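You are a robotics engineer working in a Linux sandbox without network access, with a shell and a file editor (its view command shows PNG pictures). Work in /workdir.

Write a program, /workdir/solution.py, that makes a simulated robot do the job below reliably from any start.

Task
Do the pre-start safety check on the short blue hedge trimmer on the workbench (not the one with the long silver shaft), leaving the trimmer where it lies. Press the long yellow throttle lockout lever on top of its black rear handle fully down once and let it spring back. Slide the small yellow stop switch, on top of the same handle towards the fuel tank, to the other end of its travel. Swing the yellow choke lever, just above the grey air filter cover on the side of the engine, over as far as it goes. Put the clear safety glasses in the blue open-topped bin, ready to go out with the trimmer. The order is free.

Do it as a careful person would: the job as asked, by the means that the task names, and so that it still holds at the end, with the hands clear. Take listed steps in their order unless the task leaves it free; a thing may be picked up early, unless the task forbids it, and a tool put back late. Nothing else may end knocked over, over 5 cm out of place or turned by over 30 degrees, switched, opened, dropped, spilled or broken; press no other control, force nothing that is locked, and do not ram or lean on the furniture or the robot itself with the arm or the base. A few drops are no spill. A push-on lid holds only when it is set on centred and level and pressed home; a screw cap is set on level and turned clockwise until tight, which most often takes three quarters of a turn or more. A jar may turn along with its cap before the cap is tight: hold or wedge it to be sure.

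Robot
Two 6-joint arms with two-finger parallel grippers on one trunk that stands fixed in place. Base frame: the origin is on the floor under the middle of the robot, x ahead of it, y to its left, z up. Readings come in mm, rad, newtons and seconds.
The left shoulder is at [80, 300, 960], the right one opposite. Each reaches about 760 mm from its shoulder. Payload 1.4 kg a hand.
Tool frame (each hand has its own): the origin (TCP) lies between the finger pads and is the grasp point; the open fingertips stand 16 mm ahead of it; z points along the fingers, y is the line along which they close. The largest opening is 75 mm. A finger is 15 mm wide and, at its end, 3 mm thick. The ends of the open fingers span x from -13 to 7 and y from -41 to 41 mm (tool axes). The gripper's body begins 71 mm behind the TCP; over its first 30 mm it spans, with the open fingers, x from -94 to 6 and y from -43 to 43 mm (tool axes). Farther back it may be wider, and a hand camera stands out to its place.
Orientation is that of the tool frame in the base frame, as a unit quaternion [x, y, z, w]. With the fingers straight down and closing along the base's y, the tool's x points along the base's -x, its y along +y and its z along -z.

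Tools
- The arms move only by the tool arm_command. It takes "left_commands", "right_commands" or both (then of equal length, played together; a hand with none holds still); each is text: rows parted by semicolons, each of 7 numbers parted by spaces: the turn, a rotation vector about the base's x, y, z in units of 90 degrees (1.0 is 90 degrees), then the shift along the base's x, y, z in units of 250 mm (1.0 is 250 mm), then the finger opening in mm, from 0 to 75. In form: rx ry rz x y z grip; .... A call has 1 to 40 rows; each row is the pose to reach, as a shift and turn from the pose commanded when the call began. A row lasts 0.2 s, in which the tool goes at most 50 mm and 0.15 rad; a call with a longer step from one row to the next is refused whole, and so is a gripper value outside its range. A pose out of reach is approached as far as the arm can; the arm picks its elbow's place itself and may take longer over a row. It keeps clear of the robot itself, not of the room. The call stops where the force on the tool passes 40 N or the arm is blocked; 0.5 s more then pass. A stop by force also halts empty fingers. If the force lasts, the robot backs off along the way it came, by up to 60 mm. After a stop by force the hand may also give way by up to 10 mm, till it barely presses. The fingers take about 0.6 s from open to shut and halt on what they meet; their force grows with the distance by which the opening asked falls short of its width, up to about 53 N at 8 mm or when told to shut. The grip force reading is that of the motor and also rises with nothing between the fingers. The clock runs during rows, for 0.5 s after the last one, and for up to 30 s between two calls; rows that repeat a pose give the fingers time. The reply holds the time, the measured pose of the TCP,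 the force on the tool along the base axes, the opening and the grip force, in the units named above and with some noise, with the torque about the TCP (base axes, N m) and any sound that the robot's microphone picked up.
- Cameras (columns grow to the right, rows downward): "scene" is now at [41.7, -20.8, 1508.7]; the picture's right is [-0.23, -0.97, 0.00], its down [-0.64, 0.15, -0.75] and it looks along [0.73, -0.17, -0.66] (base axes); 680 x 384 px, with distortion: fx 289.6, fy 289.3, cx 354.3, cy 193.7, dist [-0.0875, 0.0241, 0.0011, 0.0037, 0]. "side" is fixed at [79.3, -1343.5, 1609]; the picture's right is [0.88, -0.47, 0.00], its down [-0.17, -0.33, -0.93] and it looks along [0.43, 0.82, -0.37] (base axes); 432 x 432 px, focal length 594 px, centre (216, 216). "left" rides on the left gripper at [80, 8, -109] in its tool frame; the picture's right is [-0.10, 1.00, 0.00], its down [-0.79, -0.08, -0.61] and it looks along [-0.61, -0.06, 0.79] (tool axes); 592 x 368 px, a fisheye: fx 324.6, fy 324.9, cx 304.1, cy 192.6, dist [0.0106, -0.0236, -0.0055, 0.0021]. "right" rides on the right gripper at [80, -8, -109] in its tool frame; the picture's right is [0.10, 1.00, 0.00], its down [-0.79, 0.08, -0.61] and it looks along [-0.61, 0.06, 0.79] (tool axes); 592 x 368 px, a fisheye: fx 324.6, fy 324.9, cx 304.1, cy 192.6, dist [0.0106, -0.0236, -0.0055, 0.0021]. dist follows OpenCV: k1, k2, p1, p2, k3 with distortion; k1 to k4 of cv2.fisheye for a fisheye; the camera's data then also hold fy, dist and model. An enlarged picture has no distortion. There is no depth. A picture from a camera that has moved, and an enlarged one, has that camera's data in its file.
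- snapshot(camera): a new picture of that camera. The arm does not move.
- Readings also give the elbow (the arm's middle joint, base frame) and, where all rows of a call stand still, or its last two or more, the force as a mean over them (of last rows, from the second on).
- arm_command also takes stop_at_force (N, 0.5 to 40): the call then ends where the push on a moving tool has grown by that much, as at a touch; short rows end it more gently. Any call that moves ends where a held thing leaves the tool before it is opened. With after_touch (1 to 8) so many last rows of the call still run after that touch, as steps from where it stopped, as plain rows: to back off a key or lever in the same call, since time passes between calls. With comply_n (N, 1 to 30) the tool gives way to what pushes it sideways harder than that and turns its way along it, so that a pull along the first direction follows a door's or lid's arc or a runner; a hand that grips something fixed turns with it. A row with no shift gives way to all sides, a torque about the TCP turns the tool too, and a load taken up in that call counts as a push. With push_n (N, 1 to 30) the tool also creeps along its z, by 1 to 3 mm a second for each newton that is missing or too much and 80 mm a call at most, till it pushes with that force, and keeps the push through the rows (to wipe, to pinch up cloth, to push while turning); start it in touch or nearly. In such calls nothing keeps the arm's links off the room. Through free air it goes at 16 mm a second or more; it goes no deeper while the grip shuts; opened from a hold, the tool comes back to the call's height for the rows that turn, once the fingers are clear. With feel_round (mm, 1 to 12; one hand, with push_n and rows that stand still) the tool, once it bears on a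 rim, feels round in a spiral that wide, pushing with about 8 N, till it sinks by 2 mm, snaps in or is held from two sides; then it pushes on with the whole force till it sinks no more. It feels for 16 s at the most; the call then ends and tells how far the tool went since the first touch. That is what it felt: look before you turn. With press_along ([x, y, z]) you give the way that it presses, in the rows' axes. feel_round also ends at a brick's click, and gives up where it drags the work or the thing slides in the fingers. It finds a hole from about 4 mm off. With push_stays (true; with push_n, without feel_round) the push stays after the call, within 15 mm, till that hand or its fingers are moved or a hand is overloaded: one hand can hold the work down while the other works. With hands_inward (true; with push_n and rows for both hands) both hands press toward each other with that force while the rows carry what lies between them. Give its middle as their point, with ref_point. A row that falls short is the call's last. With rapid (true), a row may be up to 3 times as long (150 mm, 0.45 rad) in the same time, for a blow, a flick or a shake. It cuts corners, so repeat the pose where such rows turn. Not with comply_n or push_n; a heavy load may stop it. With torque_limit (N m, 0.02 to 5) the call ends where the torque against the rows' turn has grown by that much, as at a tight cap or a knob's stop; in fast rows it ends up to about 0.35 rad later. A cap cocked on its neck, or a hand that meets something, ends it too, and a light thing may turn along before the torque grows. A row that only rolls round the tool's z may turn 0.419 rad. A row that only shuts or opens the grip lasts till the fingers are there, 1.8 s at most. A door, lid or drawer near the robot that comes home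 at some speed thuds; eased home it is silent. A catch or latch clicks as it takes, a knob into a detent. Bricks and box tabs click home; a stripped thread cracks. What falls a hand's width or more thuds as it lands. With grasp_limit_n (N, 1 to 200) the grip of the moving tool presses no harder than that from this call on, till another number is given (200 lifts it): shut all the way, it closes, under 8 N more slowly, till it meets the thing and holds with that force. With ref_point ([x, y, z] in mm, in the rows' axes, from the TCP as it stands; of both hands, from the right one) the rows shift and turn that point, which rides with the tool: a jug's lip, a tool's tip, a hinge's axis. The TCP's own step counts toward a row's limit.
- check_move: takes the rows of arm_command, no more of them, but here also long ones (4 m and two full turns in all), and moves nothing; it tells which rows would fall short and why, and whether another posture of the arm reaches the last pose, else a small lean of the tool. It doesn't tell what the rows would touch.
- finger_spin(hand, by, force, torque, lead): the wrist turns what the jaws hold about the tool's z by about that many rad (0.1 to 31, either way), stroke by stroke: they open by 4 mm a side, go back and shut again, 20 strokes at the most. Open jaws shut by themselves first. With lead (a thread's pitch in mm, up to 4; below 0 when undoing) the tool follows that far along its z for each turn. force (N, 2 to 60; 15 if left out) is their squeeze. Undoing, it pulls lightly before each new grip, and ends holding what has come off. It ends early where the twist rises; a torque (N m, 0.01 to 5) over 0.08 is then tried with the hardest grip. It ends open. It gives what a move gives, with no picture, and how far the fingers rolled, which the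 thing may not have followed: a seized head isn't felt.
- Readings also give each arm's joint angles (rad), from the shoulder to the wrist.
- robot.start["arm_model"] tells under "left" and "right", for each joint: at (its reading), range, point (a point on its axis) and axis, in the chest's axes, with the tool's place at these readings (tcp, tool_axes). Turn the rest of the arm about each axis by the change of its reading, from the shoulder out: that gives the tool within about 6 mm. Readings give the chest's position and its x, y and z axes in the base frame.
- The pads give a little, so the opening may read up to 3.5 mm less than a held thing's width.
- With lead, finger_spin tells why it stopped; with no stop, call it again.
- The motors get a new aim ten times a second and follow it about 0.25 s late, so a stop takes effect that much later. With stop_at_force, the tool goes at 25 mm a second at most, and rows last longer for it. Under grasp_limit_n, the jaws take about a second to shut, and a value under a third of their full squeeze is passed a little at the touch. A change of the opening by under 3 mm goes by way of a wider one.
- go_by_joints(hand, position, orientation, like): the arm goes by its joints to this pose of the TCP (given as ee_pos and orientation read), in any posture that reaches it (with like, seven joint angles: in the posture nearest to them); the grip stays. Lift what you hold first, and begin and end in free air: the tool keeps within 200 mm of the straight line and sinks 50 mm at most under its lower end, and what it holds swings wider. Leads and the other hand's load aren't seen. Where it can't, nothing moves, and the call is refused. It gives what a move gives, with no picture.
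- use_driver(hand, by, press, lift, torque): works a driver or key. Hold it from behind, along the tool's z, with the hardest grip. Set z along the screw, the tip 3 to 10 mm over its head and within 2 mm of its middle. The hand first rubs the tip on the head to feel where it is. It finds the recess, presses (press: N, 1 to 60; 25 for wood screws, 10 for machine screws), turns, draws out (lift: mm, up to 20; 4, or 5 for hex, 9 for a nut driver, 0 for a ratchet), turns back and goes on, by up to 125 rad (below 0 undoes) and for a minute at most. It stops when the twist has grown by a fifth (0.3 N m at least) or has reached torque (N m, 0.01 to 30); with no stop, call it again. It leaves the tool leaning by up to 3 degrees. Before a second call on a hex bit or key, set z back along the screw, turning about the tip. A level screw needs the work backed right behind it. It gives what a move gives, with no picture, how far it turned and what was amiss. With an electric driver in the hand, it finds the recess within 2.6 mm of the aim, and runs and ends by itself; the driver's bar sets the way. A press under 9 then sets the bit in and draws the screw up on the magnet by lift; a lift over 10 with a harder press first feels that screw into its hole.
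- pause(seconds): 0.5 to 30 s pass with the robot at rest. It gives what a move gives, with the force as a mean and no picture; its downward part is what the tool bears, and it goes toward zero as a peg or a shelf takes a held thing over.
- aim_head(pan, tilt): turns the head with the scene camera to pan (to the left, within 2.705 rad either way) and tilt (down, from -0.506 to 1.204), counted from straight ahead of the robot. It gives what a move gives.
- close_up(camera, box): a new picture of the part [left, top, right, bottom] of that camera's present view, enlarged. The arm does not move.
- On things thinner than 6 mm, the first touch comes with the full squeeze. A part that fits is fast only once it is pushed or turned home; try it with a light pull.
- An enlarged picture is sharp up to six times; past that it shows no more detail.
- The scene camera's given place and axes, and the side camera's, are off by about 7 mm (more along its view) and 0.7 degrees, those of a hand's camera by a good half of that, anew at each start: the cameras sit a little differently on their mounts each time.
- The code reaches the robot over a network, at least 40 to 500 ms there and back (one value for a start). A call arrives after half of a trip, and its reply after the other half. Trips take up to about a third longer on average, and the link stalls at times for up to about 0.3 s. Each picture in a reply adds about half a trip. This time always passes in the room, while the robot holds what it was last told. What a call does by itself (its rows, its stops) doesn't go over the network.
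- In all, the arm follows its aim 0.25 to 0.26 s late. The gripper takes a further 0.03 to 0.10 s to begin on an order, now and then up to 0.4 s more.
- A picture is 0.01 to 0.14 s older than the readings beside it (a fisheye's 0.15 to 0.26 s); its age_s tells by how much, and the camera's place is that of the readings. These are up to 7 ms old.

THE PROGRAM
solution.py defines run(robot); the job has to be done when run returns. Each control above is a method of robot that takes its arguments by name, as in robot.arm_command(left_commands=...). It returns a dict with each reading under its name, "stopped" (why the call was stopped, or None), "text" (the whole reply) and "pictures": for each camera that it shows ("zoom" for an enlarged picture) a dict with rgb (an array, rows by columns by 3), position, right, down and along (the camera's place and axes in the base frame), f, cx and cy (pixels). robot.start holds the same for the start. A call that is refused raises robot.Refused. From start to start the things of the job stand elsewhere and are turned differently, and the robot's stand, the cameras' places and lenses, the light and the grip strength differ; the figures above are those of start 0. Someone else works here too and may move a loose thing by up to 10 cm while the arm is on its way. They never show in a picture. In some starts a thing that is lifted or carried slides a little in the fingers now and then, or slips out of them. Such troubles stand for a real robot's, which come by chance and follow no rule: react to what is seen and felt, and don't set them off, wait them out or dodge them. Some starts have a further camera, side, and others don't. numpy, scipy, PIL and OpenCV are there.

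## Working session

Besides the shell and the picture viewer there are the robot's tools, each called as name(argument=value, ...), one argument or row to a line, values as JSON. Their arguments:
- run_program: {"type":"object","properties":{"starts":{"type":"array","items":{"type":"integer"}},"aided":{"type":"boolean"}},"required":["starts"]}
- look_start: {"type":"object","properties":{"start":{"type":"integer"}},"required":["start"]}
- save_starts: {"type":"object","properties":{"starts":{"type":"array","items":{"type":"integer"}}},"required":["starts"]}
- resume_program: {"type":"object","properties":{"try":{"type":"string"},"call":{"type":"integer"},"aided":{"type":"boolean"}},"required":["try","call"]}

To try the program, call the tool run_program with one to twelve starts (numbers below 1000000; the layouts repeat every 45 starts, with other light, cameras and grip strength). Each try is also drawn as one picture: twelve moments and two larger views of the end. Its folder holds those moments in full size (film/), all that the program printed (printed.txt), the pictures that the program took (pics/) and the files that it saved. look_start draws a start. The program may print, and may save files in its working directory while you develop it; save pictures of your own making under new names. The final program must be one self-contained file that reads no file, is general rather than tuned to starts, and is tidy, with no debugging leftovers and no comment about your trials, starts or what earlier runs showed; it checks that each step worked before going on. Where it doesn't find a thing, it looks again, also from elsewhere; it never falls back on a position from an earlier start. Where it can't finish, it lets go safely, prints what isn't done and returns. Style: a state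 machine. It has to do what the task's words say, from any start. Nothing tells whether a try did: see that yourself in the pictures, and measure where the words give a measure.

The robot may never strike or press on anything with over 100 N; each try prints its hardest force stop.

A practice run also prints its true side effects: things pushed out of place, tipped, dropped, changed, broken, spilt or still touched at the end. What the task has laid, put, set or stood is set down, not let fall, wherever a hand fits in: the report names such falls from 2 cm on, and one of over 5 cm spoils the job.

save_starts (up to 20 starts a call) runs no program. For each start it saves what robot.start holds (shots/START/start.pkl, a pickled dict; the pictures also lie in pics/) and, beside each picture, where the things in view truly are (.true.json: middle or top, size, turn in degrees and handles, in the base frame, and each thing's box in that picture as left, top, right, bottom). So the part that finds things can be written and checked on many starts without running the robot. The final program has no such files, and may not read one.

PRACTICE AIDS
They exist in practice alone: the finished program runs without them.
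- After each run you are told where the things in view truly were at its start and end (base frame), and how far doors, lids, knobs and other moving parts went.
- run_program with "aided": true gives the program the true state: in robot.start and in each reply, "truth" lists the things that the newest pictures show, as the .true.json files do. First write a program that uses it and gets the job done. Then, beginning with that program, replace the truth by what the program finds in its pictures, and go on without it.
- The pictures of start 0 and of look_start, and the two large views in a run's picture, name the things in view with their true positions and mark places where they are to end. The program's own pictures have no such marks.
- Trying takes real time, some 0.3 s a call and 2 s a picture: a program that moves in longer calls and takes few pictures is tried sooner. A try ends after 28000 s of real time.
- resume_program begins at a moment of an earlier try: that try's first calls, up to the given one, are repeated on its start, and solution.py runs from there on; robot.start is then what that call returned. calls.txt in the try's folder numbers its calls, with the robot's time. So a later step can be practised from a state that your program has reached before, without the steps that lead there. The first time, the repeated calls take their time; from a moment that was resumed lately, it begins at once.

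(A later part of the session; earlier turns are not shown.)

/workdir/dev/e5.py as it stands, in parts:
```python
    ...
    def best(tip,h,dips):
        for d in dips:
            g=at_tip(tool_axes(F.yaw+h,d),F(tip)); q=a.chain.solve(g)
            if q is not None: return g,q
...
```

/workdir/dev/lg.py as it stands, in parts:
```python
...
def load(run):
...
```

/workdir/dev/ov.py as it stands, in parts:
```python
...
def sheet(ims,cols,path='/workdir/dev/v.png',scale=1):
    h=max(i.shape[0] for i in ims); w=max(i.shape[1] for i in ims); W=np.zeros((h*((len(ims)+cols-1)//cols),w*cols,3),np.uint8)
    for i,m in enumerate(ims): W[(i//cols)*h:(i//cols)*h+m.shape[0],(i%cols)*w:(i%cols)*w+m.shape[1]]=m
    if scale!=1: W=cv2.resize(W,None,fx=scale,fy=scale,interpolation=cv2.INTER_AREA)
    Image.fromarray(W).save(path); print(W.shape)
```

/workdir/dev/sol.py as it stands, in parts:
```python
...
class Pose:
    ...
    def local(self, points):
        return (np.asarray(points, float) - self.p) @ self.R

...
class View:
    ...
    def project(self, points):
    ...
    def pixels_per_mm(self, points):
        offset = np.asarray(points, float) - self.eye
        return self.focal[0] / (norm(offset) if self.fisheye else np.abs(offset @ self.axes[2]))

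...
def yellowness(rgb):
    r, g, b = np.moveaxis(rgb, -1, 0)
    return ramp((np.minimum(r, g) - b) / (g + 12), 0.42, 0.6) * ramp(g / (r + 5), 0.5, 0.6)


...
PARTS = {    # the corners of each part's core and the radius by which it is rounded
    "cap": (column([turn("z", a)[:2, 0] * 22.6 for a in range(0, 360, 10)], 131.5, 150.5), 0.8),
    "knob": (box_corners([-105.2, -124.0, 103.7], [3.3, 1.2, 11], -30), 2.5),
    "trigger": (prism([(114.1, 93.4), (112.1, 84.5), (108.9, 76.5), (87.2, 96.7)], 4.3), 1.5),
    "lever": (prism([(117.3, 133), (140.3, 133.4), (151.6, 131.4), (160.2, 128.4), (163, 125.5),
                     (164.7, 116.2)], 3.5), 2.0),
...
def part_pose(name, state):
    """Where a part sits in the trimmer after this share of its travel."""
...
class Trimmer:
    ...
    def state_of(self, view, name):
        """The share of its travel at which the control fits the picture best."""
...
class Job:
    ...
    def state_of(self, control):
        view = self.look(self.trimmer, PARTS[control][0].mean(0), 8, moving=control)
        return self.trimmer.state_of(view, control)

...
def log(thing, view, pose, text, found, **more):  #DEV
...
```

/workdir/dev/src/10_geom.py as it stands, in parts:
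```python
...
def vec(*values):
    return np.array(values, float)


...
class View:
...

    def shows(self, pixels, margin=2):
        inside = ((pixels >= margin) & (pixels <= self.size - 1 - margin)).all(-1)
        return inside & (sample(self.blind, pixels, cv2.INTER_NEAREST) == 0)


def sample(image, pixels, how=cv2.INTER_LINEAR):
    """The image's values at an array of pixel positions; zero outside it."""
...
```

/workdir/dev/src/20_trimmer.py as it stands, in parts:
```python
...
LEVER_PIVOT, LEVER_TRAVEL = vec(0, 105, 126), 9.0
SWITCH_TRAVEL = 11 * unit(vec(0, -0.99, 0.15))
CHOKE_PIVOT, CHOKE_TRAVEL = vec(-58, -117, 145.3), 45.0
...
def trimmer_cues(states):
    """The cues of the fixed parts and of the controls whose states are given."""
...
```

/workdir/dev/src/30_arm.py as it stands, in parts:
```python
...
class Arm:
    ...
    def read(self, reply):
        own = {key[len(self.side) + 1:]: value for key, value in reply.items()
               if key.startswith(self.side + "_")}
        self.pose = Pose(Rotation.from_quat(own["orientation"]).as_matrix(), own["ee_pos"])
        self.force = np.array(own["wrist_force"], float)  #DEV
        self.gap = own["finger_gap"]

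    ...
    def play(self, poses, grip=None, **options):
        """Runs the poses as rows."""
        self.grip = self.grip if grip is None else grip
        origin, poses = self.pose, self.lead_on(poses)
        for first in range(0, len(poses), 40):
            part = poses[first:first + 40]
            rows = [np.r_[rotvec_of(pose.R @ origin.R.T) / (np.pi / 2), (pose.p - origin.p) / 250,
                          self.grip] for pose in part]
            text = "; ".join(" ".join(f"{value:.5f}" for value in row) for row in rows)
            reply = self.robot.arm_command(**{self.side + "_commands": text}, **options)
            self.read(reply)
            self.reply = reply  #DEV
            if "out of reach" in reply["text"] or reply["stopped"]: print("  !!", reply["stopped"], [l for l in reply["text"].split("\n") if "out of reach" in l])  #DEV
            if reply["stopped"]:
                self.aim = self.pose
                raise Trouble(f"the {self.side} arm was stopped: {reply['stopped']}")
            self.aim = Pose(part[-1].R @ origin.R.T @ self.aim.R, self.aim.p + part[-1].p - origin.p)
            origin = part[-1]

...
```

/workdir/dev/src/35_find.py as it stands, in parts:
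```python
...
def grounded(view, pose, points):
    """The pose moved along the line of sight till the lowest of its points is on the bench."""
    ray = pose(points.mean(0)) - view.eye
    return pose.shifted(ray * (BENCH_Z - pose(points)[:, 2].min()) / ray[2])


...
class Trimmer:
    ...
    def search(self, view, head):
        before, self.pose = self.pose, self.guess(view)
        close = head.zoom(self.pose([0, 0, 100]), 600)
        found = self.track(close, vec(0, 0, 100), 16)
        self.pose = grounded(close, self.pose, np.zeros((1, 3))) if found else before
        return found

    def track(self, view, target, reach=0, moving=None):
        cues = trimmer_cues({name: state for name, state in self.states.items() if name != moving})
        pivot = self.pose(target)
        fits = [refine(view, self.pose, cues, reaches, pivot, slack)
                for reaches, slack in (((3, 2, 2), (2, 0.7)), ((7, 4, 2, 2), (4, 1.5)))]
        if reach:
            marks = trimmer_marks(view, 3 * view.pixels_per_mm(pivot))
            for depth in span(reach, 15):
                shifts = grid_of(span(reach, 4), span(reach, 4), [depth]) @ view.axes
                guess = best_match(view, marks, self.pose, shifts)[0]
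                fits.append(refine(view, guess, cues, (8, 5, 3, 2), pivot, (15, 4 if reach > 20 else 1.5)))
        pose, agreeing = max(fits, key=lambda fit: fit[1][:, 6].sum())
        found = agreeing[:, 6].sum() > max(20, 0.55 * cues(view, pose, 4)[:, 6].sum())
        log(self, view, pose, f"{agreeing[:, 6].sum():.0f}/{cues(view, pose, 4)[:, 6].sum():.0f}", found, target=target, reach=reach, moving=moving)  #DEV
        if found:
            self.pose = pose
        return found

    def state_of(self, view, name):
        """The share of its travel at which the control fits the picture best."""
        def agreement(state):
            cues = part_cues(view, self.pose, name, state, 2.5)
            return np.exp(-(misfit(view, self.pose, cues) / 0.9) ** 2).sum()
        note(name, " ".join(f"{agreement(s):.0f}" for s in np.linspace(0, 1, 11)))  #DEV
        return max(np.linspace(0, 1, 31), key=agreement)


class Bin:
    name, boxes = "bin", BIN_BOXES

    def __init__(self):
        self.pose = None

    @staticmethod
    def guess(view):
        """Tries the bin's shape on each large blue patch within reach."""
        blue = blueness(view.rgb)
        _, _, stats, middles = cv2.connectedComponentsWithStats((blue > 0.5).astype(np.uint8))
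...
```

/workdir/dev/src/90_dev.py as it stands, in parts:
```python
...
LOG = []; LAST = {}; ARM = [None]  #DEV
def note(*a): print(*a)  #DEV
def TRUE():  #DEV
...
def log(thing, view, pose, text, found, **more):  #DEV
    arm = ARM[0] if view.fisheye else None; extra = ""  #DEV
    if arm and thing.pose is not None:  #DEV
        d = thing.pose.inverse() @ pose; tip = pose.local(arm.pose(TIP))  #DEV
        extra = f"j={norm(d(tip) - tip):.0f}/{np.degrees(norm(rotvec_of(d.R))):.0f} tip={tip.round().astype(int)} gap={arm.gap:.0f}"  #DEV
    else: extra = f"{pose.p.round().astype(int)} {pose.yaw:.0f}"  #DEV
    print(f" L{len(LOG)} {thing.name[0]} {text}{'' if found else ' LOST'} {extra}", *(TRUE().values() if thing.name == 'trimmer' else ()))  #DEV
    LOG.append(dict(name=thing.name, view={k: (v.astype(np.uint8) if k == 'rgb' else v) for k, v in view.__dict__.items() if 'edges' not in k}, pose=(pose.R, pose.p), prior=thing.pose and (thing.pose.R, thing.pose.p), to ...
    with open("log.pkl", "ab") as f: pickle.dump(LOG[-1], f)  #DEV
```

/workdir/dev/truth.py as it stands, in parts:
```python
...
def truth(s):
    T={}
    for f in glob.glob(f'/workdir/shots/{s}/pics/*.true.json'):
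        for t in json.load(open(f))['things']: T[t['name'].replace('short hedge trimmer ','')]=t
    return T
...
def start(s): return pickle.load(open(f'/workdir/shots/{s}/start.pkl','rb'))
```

View /workdir/runs/024_start2/film.png

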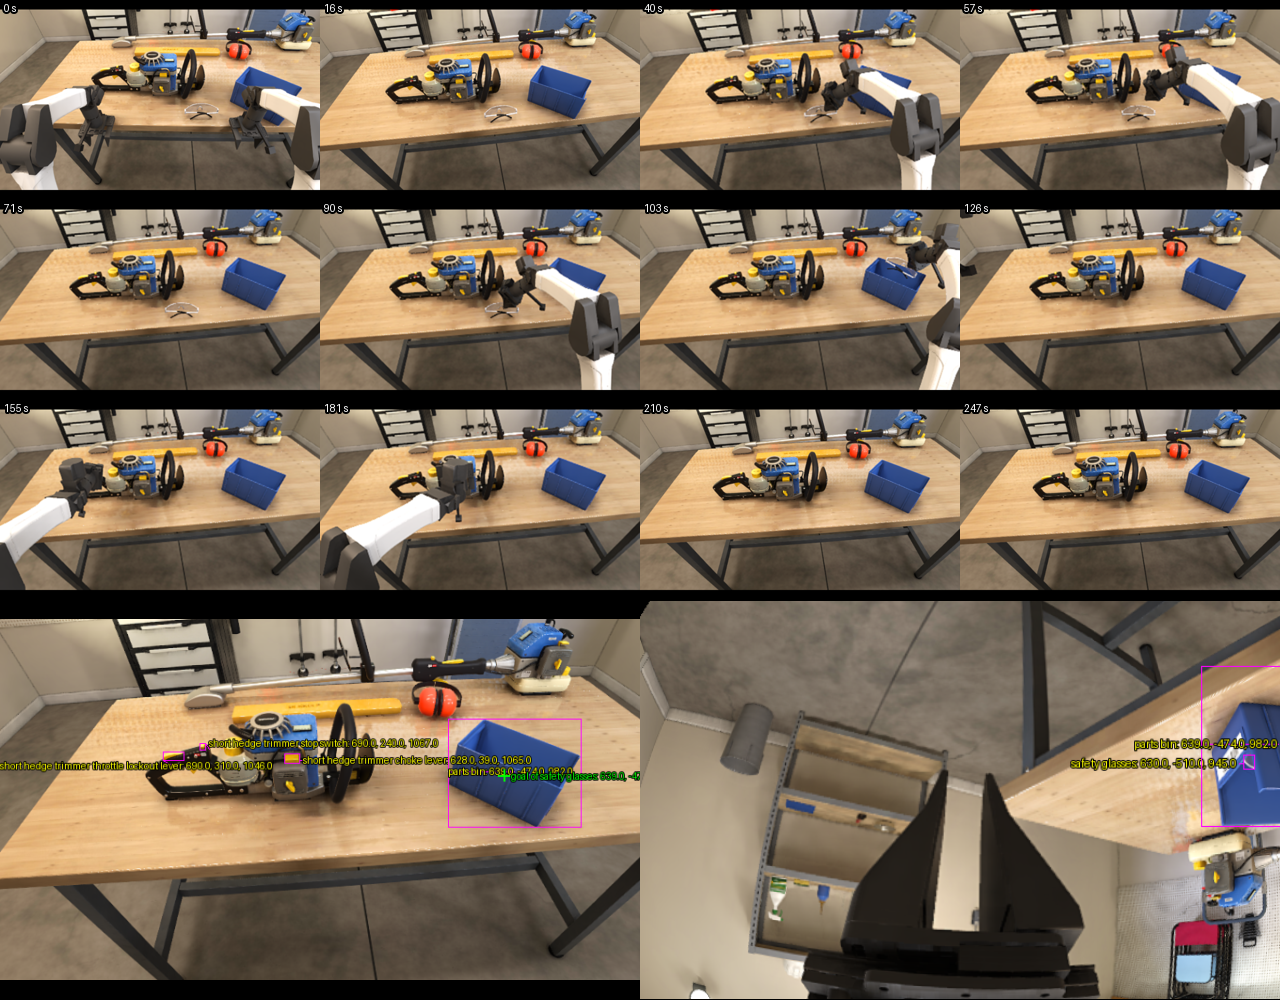

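```bash
cd /workdir/dev; sed -n 81,140p ../runs/024_start2/printed.txt | cut -c1-150; cat > c2.py <<'E'
from lg import *
L=load('024_start2'); ims=[]
for i,n in ((35,'lever'),(36,'lever'),(37,'lever'),(38,'switch'),(41,'switch'),(42,'switch'),(43,'choke'),(44,'choke'),(47,'choke'),(48,'choke'),(49,'choke'),(50,'choke')):
    d=L[i]; v=d['v']; c=d['P'](PARTS[n][0].mean(0)); p=v.project(c); s=v.pixels_per_mm(c)
    im=cv2.getRectSubPix(v.rgb.astype(np.uint8),(int(110*s),int(80*s)),p.tolist()); im=cv2.resize(im,(330,240),interpolation=cv2.INTER_CUBIC)[::-1,::-1].copy(); cv2.putText(im,str(i),(5,20),0,.7,(255,255,0),2); ims.append(im)
sheet(ims,3)
E
python3 c2.py
```

```text
 L48 t 56/62 j=0/0 tip=[ -69 -110  147] gap=75 -0.0 11.0 0.0 -0.0
 L49 t 62/71 j=2/0 tip=[-86 -62 147] gap=75 -0.0 11.0 12.5 -0.0
choke 4 6 10 13 13 9 7 5 4 3 2
0.36666666666666664
 L50 t 68/72 j=4/0 tip=[-140 -112  158] gap=75 -0.0 11.0 0.0 -0.0
choke 10 12 11 10 9 8 8 7 6 5 3
TROUBLE the choke did not go all the way
 L51 t 115/120 [678 165 914] 0 -0.0 11.0 0.0
choke left 0 12
 L52 t 102/110 j=19/2 tip=[-243  -30  216] gap=75 -0.0 11.0 0.0 -0.0
 L53 t 70/76 j=7/1 tip=[-139 -108  172] gap=75 -0.0 11.0 0.0 -0.0
 L54 t 64/75 j=4/0 tip=[ -99 -111  155] gap=75 -0.0 11.0 0.0 -0.0
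 L55 t 60/65 j=1/0 tip=[ -83 -111  146] gap=75 -0.0 11.0 0.0 -0.0
 L56 t 56/60 j=1/0 tip=[ -69 -111  147] gap=75 -0.0 11.0 0.0 -0.0
 L57 t 62/70 j=2/0 tip=[-87 -61 148] gap=75 -0.0 11.0 14.4 -0.0
choke 2 4 5 10 11 12 9 7 5 5 3
0.4666666666666667
 L58 t 61/70 j=4/0 tip=[-136 -111  158] gap=75 -0.0 11.0 0.0 -0.0
choke 11 12 10 10 9 8 7 6 6 5 3
TROUBLE the choke did not go all the way
['choke']
(960, 990, 3)
```

View /workdir/dev/v.png

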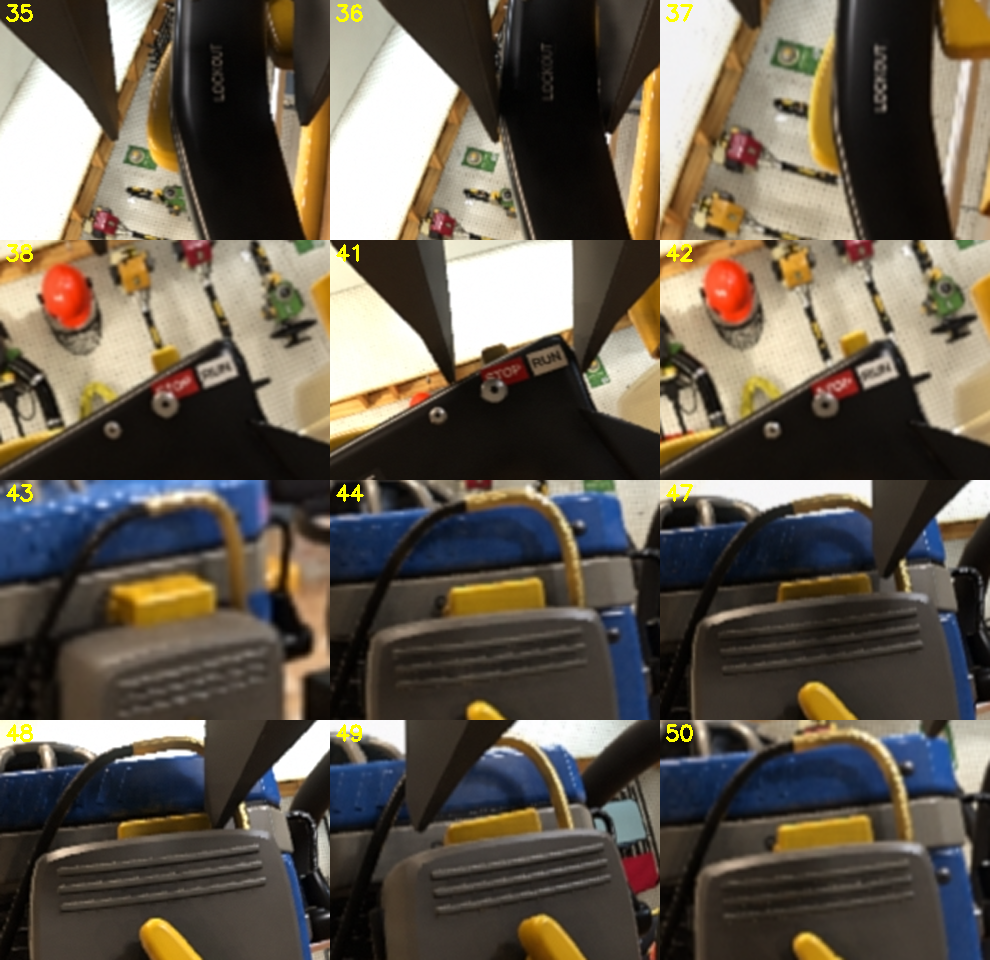

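```bash
cd /workdir/dev; ls ../runs/*/log.pkl; cat > c3.py <<'E'
from lg import *
import glob
def silhouette(view, points, radius):
    mask = np.zeros_like(view.blind)
    hull = cv2.convexHull((16 * view.project(points)).astype(np.int32))
    cv2.fillConvexPoly(mask, hull, 1, shift=4)
    cv2.polylines(mask, [hull], True, 1, max(1,int(2 * radius * view.pixels_per_mm(points[0]))), shift=4)
    return mask
def st(view,pose,name,k=0.25):
    corners,radius=PARTS[name]; y=(yellowness(view.rgb)-k)*(1-view.blind)
    S=np.linspace(0,1.2,25); sc=np.array([(silhouette(view,pose(part_pose(name,s)(corners)),radius)*y).sum() for s in S])/view.pixels_per_mm(pose(corners[0]))**2
    return S[sc.argmax()],sc
for f in sorted(glob.glob('../runs/*/log.pkl'))[-3:]:
    run=f.split('/')[2]
    try: L=load(run)
    except Exception as e: print(run,e); continue
    for i,d in enumerate(L):
        if d.get('name','trimmer')!='trimmer' or 'choke lever' not in d['tr']: continue
        c=d['tr']['choke lever'].get('now'); v=d['v']
        e=d['P'].local(v.eye)
        if abs(e[1]+120)>150 and v.fisheye: continue
        t=Trimmer(); t.pose=d['P']
        s,sc=st(v,d['P'],'choke'); import io,contextlib
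        with contextlib.redirect_stdout(io.StringIO()): o=t.state_of(v,'choke')
        print(run[:3],i,e.round(),f'true {c/45:.2f} region {s:.2f} edges {o:.2f}',sc[::4].round())
E
python3 c3.py
```

```text
../runs/013_start2/log.pkl
../runs/014_start2/log.pkl
../runs/015_start2/log.pkl
../runs/017_start2/log.pkl
../runs/020_start2/log.pkl
../runs/021_start2/log.pkl
../runs/022_start2/log.pkl
../runs/023_start2/log.pkl
../runs/024_start2/log.pkl
024 0 [-643. -179.  581.] true 0.00 region 0.00 edges 0.00 [430. 389. 335. 281. 226. 170. 113.]
024 11 [-643. -177.  581.] true 0.00 region 0.00 edges 0.00 [427. 385. 333. 281. 222. 170. 116.]
024 44 [-279. -103.  132.] true 0.00 region 0.00 edges 0.00 [183. 172. 163. 151. 137. 120.  98.]
024 45 [-235. -108.  114.] true 0.00 region 0.05 edges 0.03 [74. 70. 60. 52. 42. 28. 14.]
024 46 [-234. -107.  113.] true 0.00 region 0.05 edges 0.03 [79. 74. 64. 56. 45. 34. 20.]
024 47 [-221. -106.  108.] true 0.00 region 0.05 edges 0.03 [ 28.  28.  20.  12.   4.  -6. -17.]
024 48 [-205. -106.  108.] true 0.00 region 0.10 edges 0.13 [ 15.  17.  10.   5.  -3. -12. -20.]
024 49 [-223.  -57.  108.] true 0.28 region 0.30 edges 0.37 [58. 71. 71. 65. 55. 47. 36.]
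024 50 [-276. -107.  119.] true 0.00 region 0.10 edges 0.10 [133. 130. 122. 112. 100.  84.  67.]
024 51 [-644. -175.  581.] true 0.00 region 0.00 edges 0.00 [431. 387. 334. 285. 224. 171. 115.]
024 52 [-370.   29.  239.] true 0.00 region 0.00 edges 0.07 [286. 274. 260. 243. 229. 198. 170.]
024 53 [-275. -102.  133.] true 0.00 region 0.00 edges 0.03 [179. 172. 162. 153. 139. 123. 100.]
024 54 [-235. -107.  113.] true 0.00 region 0.05 edges 0.03 [70. 65. 56. 48. 38. 27. 13.]
024 55 [-220. -106.  107.] true 0.00 region 0.10 edges 0.07 [  7.   7.   2.  -5. -11. -22. -30.]
024 56 [-205. -107.  108.] true 0.00 region 0.15 edges 0.07 [ 14.  18.  11.   5.  -2. -10. -20.]
024 57 [-223.  -56.  109.] true 0.32 region 0.35 edges 0.47 [51. 66. 70. 70. 59. 49. 38.]
024 58 [-273. -106.  119.] true 0.00 region 0.10 edges 0.10 [127. 122. 115. 105.  93.  77.  61.]
```

```bash
cd /workdir/dev; python3 - <<'E'
from lg import *
for run in ('021_start2','022_start2','023_start2'):
    L=load(run); print(run,len(L),list(L[-1].keys()), type(L[-1].get('truth')), str(L[-1].get('truth'))[:200])
E
tail -40 ../runs/023_start2/printed.txt | cut -c1-200; ls ../runs/023_start2/pics | tail -5
```

```text
021_start2 19 ['view', 'pose', 'prior', 'tool', 'gap', 'states', 'truth', 'v', 'P', 'T', 'tr'] <class 'dict'> {'lockout': -0.0, 'stop': -0.0, 'choke': 25.5}
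022_start2 18 ['view', 'pose', 'prior', 'tool', 'gap', 'states', 'truth', 'v', 'P', 'T', 'tr'] <class 'dict'> {'lockout': -0.0, 'stop': -0.0, 'choke': 14.1}
023_start2 10 ['view', 'pose', 'prior', 'tool', 'gap', 'states', 'truth', 'v', 'P', 'T', 'tr'] <class 'dict'> {'lockout': -0.0, 'stop': -0.0, 'choke': 45.0}
[6.7, -5.7, 1.8] [-0.01, 0.05, 0.07]
 L0 w=31/35 s0 j=1.6/0.2 tip=[ -63.6 -108.   142.9] h=-5 dip=15 gap=74.8 -0.0 -0.0 3.3
[4.7, -6.0, 0.7] [0.03, 0.07, 0.04]
 L1 w=30/32 s0 j=0.9/0.1 tip=[ -66.7 -106.9  141.9] h=-8 dip=15 gap=74.8 -0.0 -0.0 7.8
[4.3, -5.6, -0.1] [0.0, 0.03, -0.01]
 L2 w=31/32 s0 j=0.3/0.2 tip=[ -69.8 -106.   142.1] h=-8 dip=15 gap=74.8 -0.0 -0.0 12.4
[3.7, -5.9, 1.0] [0.0, 0.07, -0.01]
 L3 w=36/40 s1 j=0.8/0.4 tip=[ -73.3 -103.9  142.4] h=-8 dip=16 gap=74.8 -0.0 -0.0 17.6
[7.0, -7.1, 2.2] [0.0, 0.12, -0.02]
 L4 w=39/42 s1 j=0.2/0.1 tip=[ -76.7 -101.3  143. ] h=-8 dip=16 gap=74.8 -0.0 -0.0 25.6
[2.7, -7.0, 2.0] [-0.05, 0.04, -0.08]
 L5 w=40/45 s1 j=0.4/0.1 tip=[-79.2 -98.9 143.1] h=-8 dip=16 gap=74.8 -0.0 -0.0 32.4
[2.7, -5.1, 0.8] [-0.03, 0.05, -0.11]
 L6 w=48/54 s2 j=0.9/0.6 tip=[-81.9 -96.5 142.6] h=-8 dip=15 gap=74.8 -0.0 -0.0 36.5
[4.5, -6.2, 2.1] [-0.07, 0.06, -0.07]
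 L7 w=54/61 s3 j=0.7/0.1 tip=[-84.2 -91.6 144.6] h=-7 dip=15 gap=74.8 -0.0 -0.0 45.0
[2.4, -5.6, 1.1] [-0.05, 0.06, -0.16]
 L8 w=60/66 s4 j=0.4/0.4 tip=[-87.  -88.5 144. ] h=-8 dip=15 gap=74.8 -0.0 -0.0 45.0
[5.5, -2.5, 2.0] [-0.06, 0.06, -0.04]
 L9 w=65/73 s4 j=3.2/0.5 tip=[-84.1 -65.1 141. ] h=-4 dip=16 gap=74.8 -0.0 -0.0 45.0
039_left.png
041_left.json
041_left.png
043_left.json
043_left.png
```

```bash
cd /workdir/dev; cat > c4.py <<'E'
exec(open('c3.py').read().split('for f in sorted')[0])
import io,contextlib
for run in ('020_start2','021_start2','022_start2','023_start2'):
    L=load(run)
    for i,d in enumerate(L):
        c=d['truth'].get('choke') if isinstance(d['truth'],dict) else None
        if c is None or c<1: continue
        v=d['v']; e=d['P'].local(v.eye); t=Trimmer(); t.pose=d['P']
        s,sc=st(v,d['P'],'choke')
        with contextlib.redirect_stdout(io.StringIO()): o=t.state_of(v,'choke')
        print(run[:3],i,e.round(),f'true {c/45:.2f} region {s:.2f} {st(v,d["P"],"choke",0.05)[0]:.2f} edges {o:.2f}',sc[::4].round())
E
python3 c4.py
```

```text
021 10 [-203. -112.  108.] true 0.05 region 0.10 0.10 edges 0.13 [-19. -19. -21. -23. -26. -37. -42.]
021 11 [-201.  -97.  107.] true 0.20 region 0.15 0.50 edges 0.23 [ -6.  -4.  -5.  -7.  -9. -13. -28.]
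021 12 [-198.  -79.  108.] true 0.36 region 0.35 0.35 edges 0.30 [ 2. 10. 11.  9.  7.  4. -3.]
021 13 [-195.  -65.  108.] true 0.46 region 0.35 0.45 edges 0.47 [11. 19. 23. 22. 20. 18. 12.]
021 14 [-193.  -58.  109.] true 0.50 region 0.50 0.50 edges 0.60 [-4.  7. 14. 13. 11.  9.  5.]
021 15 [-192.  -53.  111.] true 0.53 region 0.50 0.50 edges 0.50 [-1.  7. 12. 12. 10.  8.  2.]
021 16 [-189.  -41.  112.] true 0.54 region 0.75 0.75 edges 0.90 [-26. -12.   1.  16.  19.  11.   4.]
021 17 [-170.  -17.  111.] true 0.55 region 1.20 1.20 edges 0.97 [ 5. 10. 17. 24. 32. 40. 43.]
021 18 [-156.    2.  113.] true 0.57 region 1.20 1.20 edges 1.00 [-50. -53. -52. -48. -40. -28. -14.]
022 7 [-200.  -88.  106.] true 0.06 region 0.15 0.20 edges 0.10 [ -6.  -4.  -9. -17. -23. -29. -36.]
022 8 [-200.  -86.  106.] true 0.11 region 0.20 0.45 edges 0.13 [ -2.   2.  -2. -10. -17. -22. -31.]
022 9 [-204.  -85.  107.] true 0.13 region 0.25 0.40 edges 0.17 [ 17.  20.  18.  10.   3.  -5. -16.]
022 10 [-206.  -84.  107.] true 0.13 region 0.25 0.25 edges 0.17 [ 17.  20.  16.   9.   2.  -8. -16.]
022 11 [-210.  -82.  107.] true 0.22 region 0.30 0.35 edges 0.33 [28. 36. 35. 26. 18. 10. -2.]
022 12 [-213.  -80.  108.] true 0.28 region 0.35 0.35 edges 0.37 [35. 45. 46. 38. 29. 20.  8.]
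022 13 [-213.  -71.  108.] true 0.31 region 0.45 0.45 edges 0.33 [  6.  11.  16.  12.   5.  -3. -14.]
022 14 [-216.  -68.  106.] true 0.31 region 0.50 0.50 edges 0.37 [  2.   8.  13.   9.   2.  -6. -16.]
022 15 [-219.  -66.  106.] true 0.31 region 0.50 0.50 edges 0.33 [20. 20. 25. 22. 16.  8. -4.]
022 16 [-219.  -62.  107.] true 0.31 region 0.50 0.50 edges 0.37 [14. 21. 28. 27. 21. 15.  5.]
022 17 [-219.  -56.  107.] true 0.31 region 0.45 0.50 edges 0.40 [18. 30. 33. 33. 24. 17. 10.]
023 0 [-199.  -86.  105.] true 0.07 region 0.25 0.30 edges 0.10 [ -6.  -1.  -5. -13. -21. -27. -34.]
023 1 [-201.  -80.  104.] true 0.17 region 0.20 0.30 edges 0.17 [ -2.   1.  -2.  -9. -17. -22. -31.]
023 2 [-204.  -78.  104.] true 0.28 region 0.30 0.35 edges 0.30 [ 13.  17.  15.   8.   2.  -7. -17.]
023 3 [-208.  -76.  106.] true 0.39 region 0.40 0.45 edges 0.50 [17. 32. 39. 32. 24. 17.  6.]
023 4 [-211.  -73.  106.] true 0.57 region 0.55 0.60 edges 0.60 [25. 39. 50. 51. 43. 36. 27.]
023 5 [-213.  -71.  106.] true 0.72 region 0.60 0.75 edges 0.67 [35. 45. 55. 60. 55. 49. 42.]
023 6 [-216.  -70.  104.] true 0.81 region 0.65 0.70 edges 0.70 [41. 49. 57. 61. 56. 50. 44.]
023 7 [-218.  -65.  107.] true 1.00 region 0.90 0.90 edges 0.87 [47. 58. 71. 83. 87. 84. 74.]
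023 8 [-222.  -61.  106.] true 1.00 region 0.85 0.95 edges 0.97 [29. 42. 56. 73. 78. 78. 70.]
023 9 [-220.  -45.  105.] true 1.00 region 0.95 0.95 edges 1.00 [ 7. 17. 29. 35. 40. 44. 40.]
```

```bash
cd /workdir/dev; python3 - <<'E'
import truth as tr
print({(tuple(round(tr.truth(s).get(n,{}).get('now',-9),1)+0 for n in ('choke lever','stop switch','throttle lockout lever'))) for s in range(50)})
print({tr.truth(s)['safety glasses'].get('tilt') for s in range(50)}); print(tr.truth(2).keys())
E
python3 - <<'E'
import re
def sub(path,a,b):
    s=open(path).read(); assert s.count(a)==1,(path,a,s.count(a)); open(path,'w').write(s.replace(a,b))
F='/workdir/dev/src/35_find.py'
sub(F,'''        found = self.track(close, vec(0, 0, 100), 16)
        self.pose = grounded(close, self.pose, np.zeros((1, 3))) if found else before
        return found

    def track(self, view, target, reach=0, moving=None):
        cues = trimmer_cues({name: state for name, state in self.states.items() if name != moving})
''','''        if not self.track(close, vec(0, 0, 100), 16, unsure=("switch", "choke")):
            self.pose = before
            return False
        self.states.update({name: self.state_of(close, name) for name in ("switch", "choke")})
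        self.pose = grounded(close, self.pose, np.zeros((1, 3)))
        return True

    def track(self, view, target, reach=0, unsure=()):
        cues = trimmer_cues({name: state for name, state in self.states.items() if name not in unsure})
''')
sub(F,'reach=reach, moving=moving)','reach=reach, unsure=unsure)')
s=open(F).read(); i=s.index('    def state_of'); j=s.index('\n\nclass Bin')
s=s[:i]+'''    def state_of(self, view, name):
        """The share of its travel at which the control covers the yellow in the picture best."""
        (corners, radius), yellow = PARTS[name], (yellowness(view.rgb) - 0.2) * (1 - view.blind)

        def covered(state):
            return (view.silhouette(self.pose(part_pose(name, state)(corners)), radius) * yellow).sum()

        note(f"   {name} {max(np.linspace(0, 1.2, 49), key=covered):.2f}", " ".join(f"{covered(s) / view.pixels_per_mm(self.pose(corners[0])) ** 2:.0f}" for s in np.linspace(0, 1.2, 7)))  #DEV
        return max(np.linspace(0, 1, 41), key=covered)

    def lever_shows(self, view):
        """How much of the lever stands out over the handle, from 0 to 1."""
        return sample(yellowness(view.rgb), view.project(self.pose(LEVER_FLANK))).mean()
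'''+s[j:]
open(F,'w').write(s)
sub('/workdir/dev/src/10_geom.py','''    def shows(self, pixels, margin=2):''','''    def silhouette(self, corners, radius):
        """A mask of the convex body that has these corners and is rounded by the radius."""
        mask, hull = np.zeros_like(self.blind), cv2.convexHull((16 * self.project(corners)).astype(np.int32))
        cv2.fillConvexPoly(mask, hull, 1, shift=4)
        return cv2.polylines(mask, [hull], True, 1, max(1, int(2 * radius * self.pixels_per_mm(corners[0]))), shift=4)

    def shows(self, pixels, margin=2):''')
sub('/workdir/dev/src/20_trimmer.py','''SWITCH_TRAVEL =''','''LEVER_FLANK = np.linspace([-5, 141, 132], [-5, 160, 127], 12)
SWITCH_TRAVEL =''')
E
./build.sh; cat > c5.py <<'E'
from lg import *
L=load('024_start2')
for i in range(31,43):
    t=Trimmer(); t.pose=L[i]['P']; print(i,round(t.lever_shows(L[i]['v']),2), round(t.state_of(L[i]['v'],'switch'),2))
E
sed -i 's/^def note(\*a): print(\*a)  #DEV/def note(*a):  #DEV\n    if __name__ == "sol": print(*a)  #DEV\n    else:  #DEV\n        with open("notes.txt", "a") as f: print(*a, file=f)  #DEV/; s/^    print(f" L/    note(f" L/' src/90_dev.py; sed -i 's/: print("  !!"/: note("  !!"/' src/30_arm.py; ./build.sh; python3 c5.py; python3 - <<'E'
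import pickle
s=pickle.load(open('/workdir/shots/2/start.pkl','rb')); print(s.keys()); print(s['text'][-600:])
E
grep -il "sound\|click\|thud" ../runs/*/printed.txt | tail -3
```

```text
{(0.0, -9, 0.0), (0.0, 0.0, 0.0)}
{0}
dict_keys(['throttle lockout lever', 'stop switch', 'choke lever', 'safety glasses', 'parts bin', 'safety glasses left temple', 'safety glasses right temple', 'throttle trigger', 'primer bulb', 'filter cover knob', 'air filter cover', 'fuel cap', 'starter handle', 'spark plug boot', 'short hedge trimmer'])
   switch 0.00 27 16 5 -8 -17 -17 -18
31 1.0 0.0
   switch 0.07 17 17 9 0 -7 -15 -18
32 0.99 0.08
   switch 0.05 32 27 20 9 3 -4 -11
33 0.99 0.05
   switch 0.02 32 26 18 8 2 -7 -12
34 0.97 0.02
   switch 0.00 34 27 21 12 5 -2 -7
35 0.65 0.0
   switch 0.02 24 20 15 8 1 -5 -13
36 0.0 0.02
   switch 0.02 19 17 11 2 -7 -13 -18
37 1.0 0.02
   switch 0.00 30 24 11 -1 -12 -15 -15
38 1.0 0.0
   switch 0.00 14 8 0 -7 -13 -15 -15
39 1.0 0.0
   switch 0.00 11 6 -1 -8 -14 -17 -16
40 1.0 0.0
   switch 0.12 -14 -14 -15 -16 -17 -18 -18
41 1.0 0.12
   switch 0.95 -15 -13 -3 9 20 25 20
42 1.0 0.95
dict_keys(['stopped', 'text', 'clock', 'left_ee_pos', 'left_orientation', 'left_wrist_force', 'left_wrist_torque', 'left_finger_gap', 'left_gripper_force', 'left_joint angles', 'left_elbow', 'right_ee_pos', 'right_orientation', 'right_wrist_force', 'right_wrist_torque', 'right_finger_gap', 'right_gripper_force', 'right_joint angles', 'right_elbow', 'chest position', 'chest axes', 'head pan, tilt', 'pictures', 'arm_model'])
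0, -0.01]
left_finger_gap: 74.8
left_gripper_force: 0.0
left_joint angles: [-0.005, 0.466, 0.0, 1.625, 1.051, 1.576, -0.003]
left_elbow: [198.6, 300.3, 1195.0]
right_ee_pos: [398.7, -302.2, 885.0]
right_orientation: [0.0, 1.0, -0.002, 0.004]
right_wrist_force: [0.0, 0.5, -1.0]
right_wrist_torque: [-0.02, 0.0, 0.01]
right_finger_gap: 75.1
right_gripper_force: 0.1
right_joint angles: [-0.003, 0.466, 0.0, 1.627, 1.042, 1.574, -0.003]
right_elbow: [200.1, -300.1, 1190.5]
chest position: [0.1, 0.1, 960.1]
chest axes: [[1.0, 0.0, 0.0], [0.0, 1.0, 0.0], [0.0, 0.0, 1.0]]
head pan, tilt: [0.031, 0.799]
```

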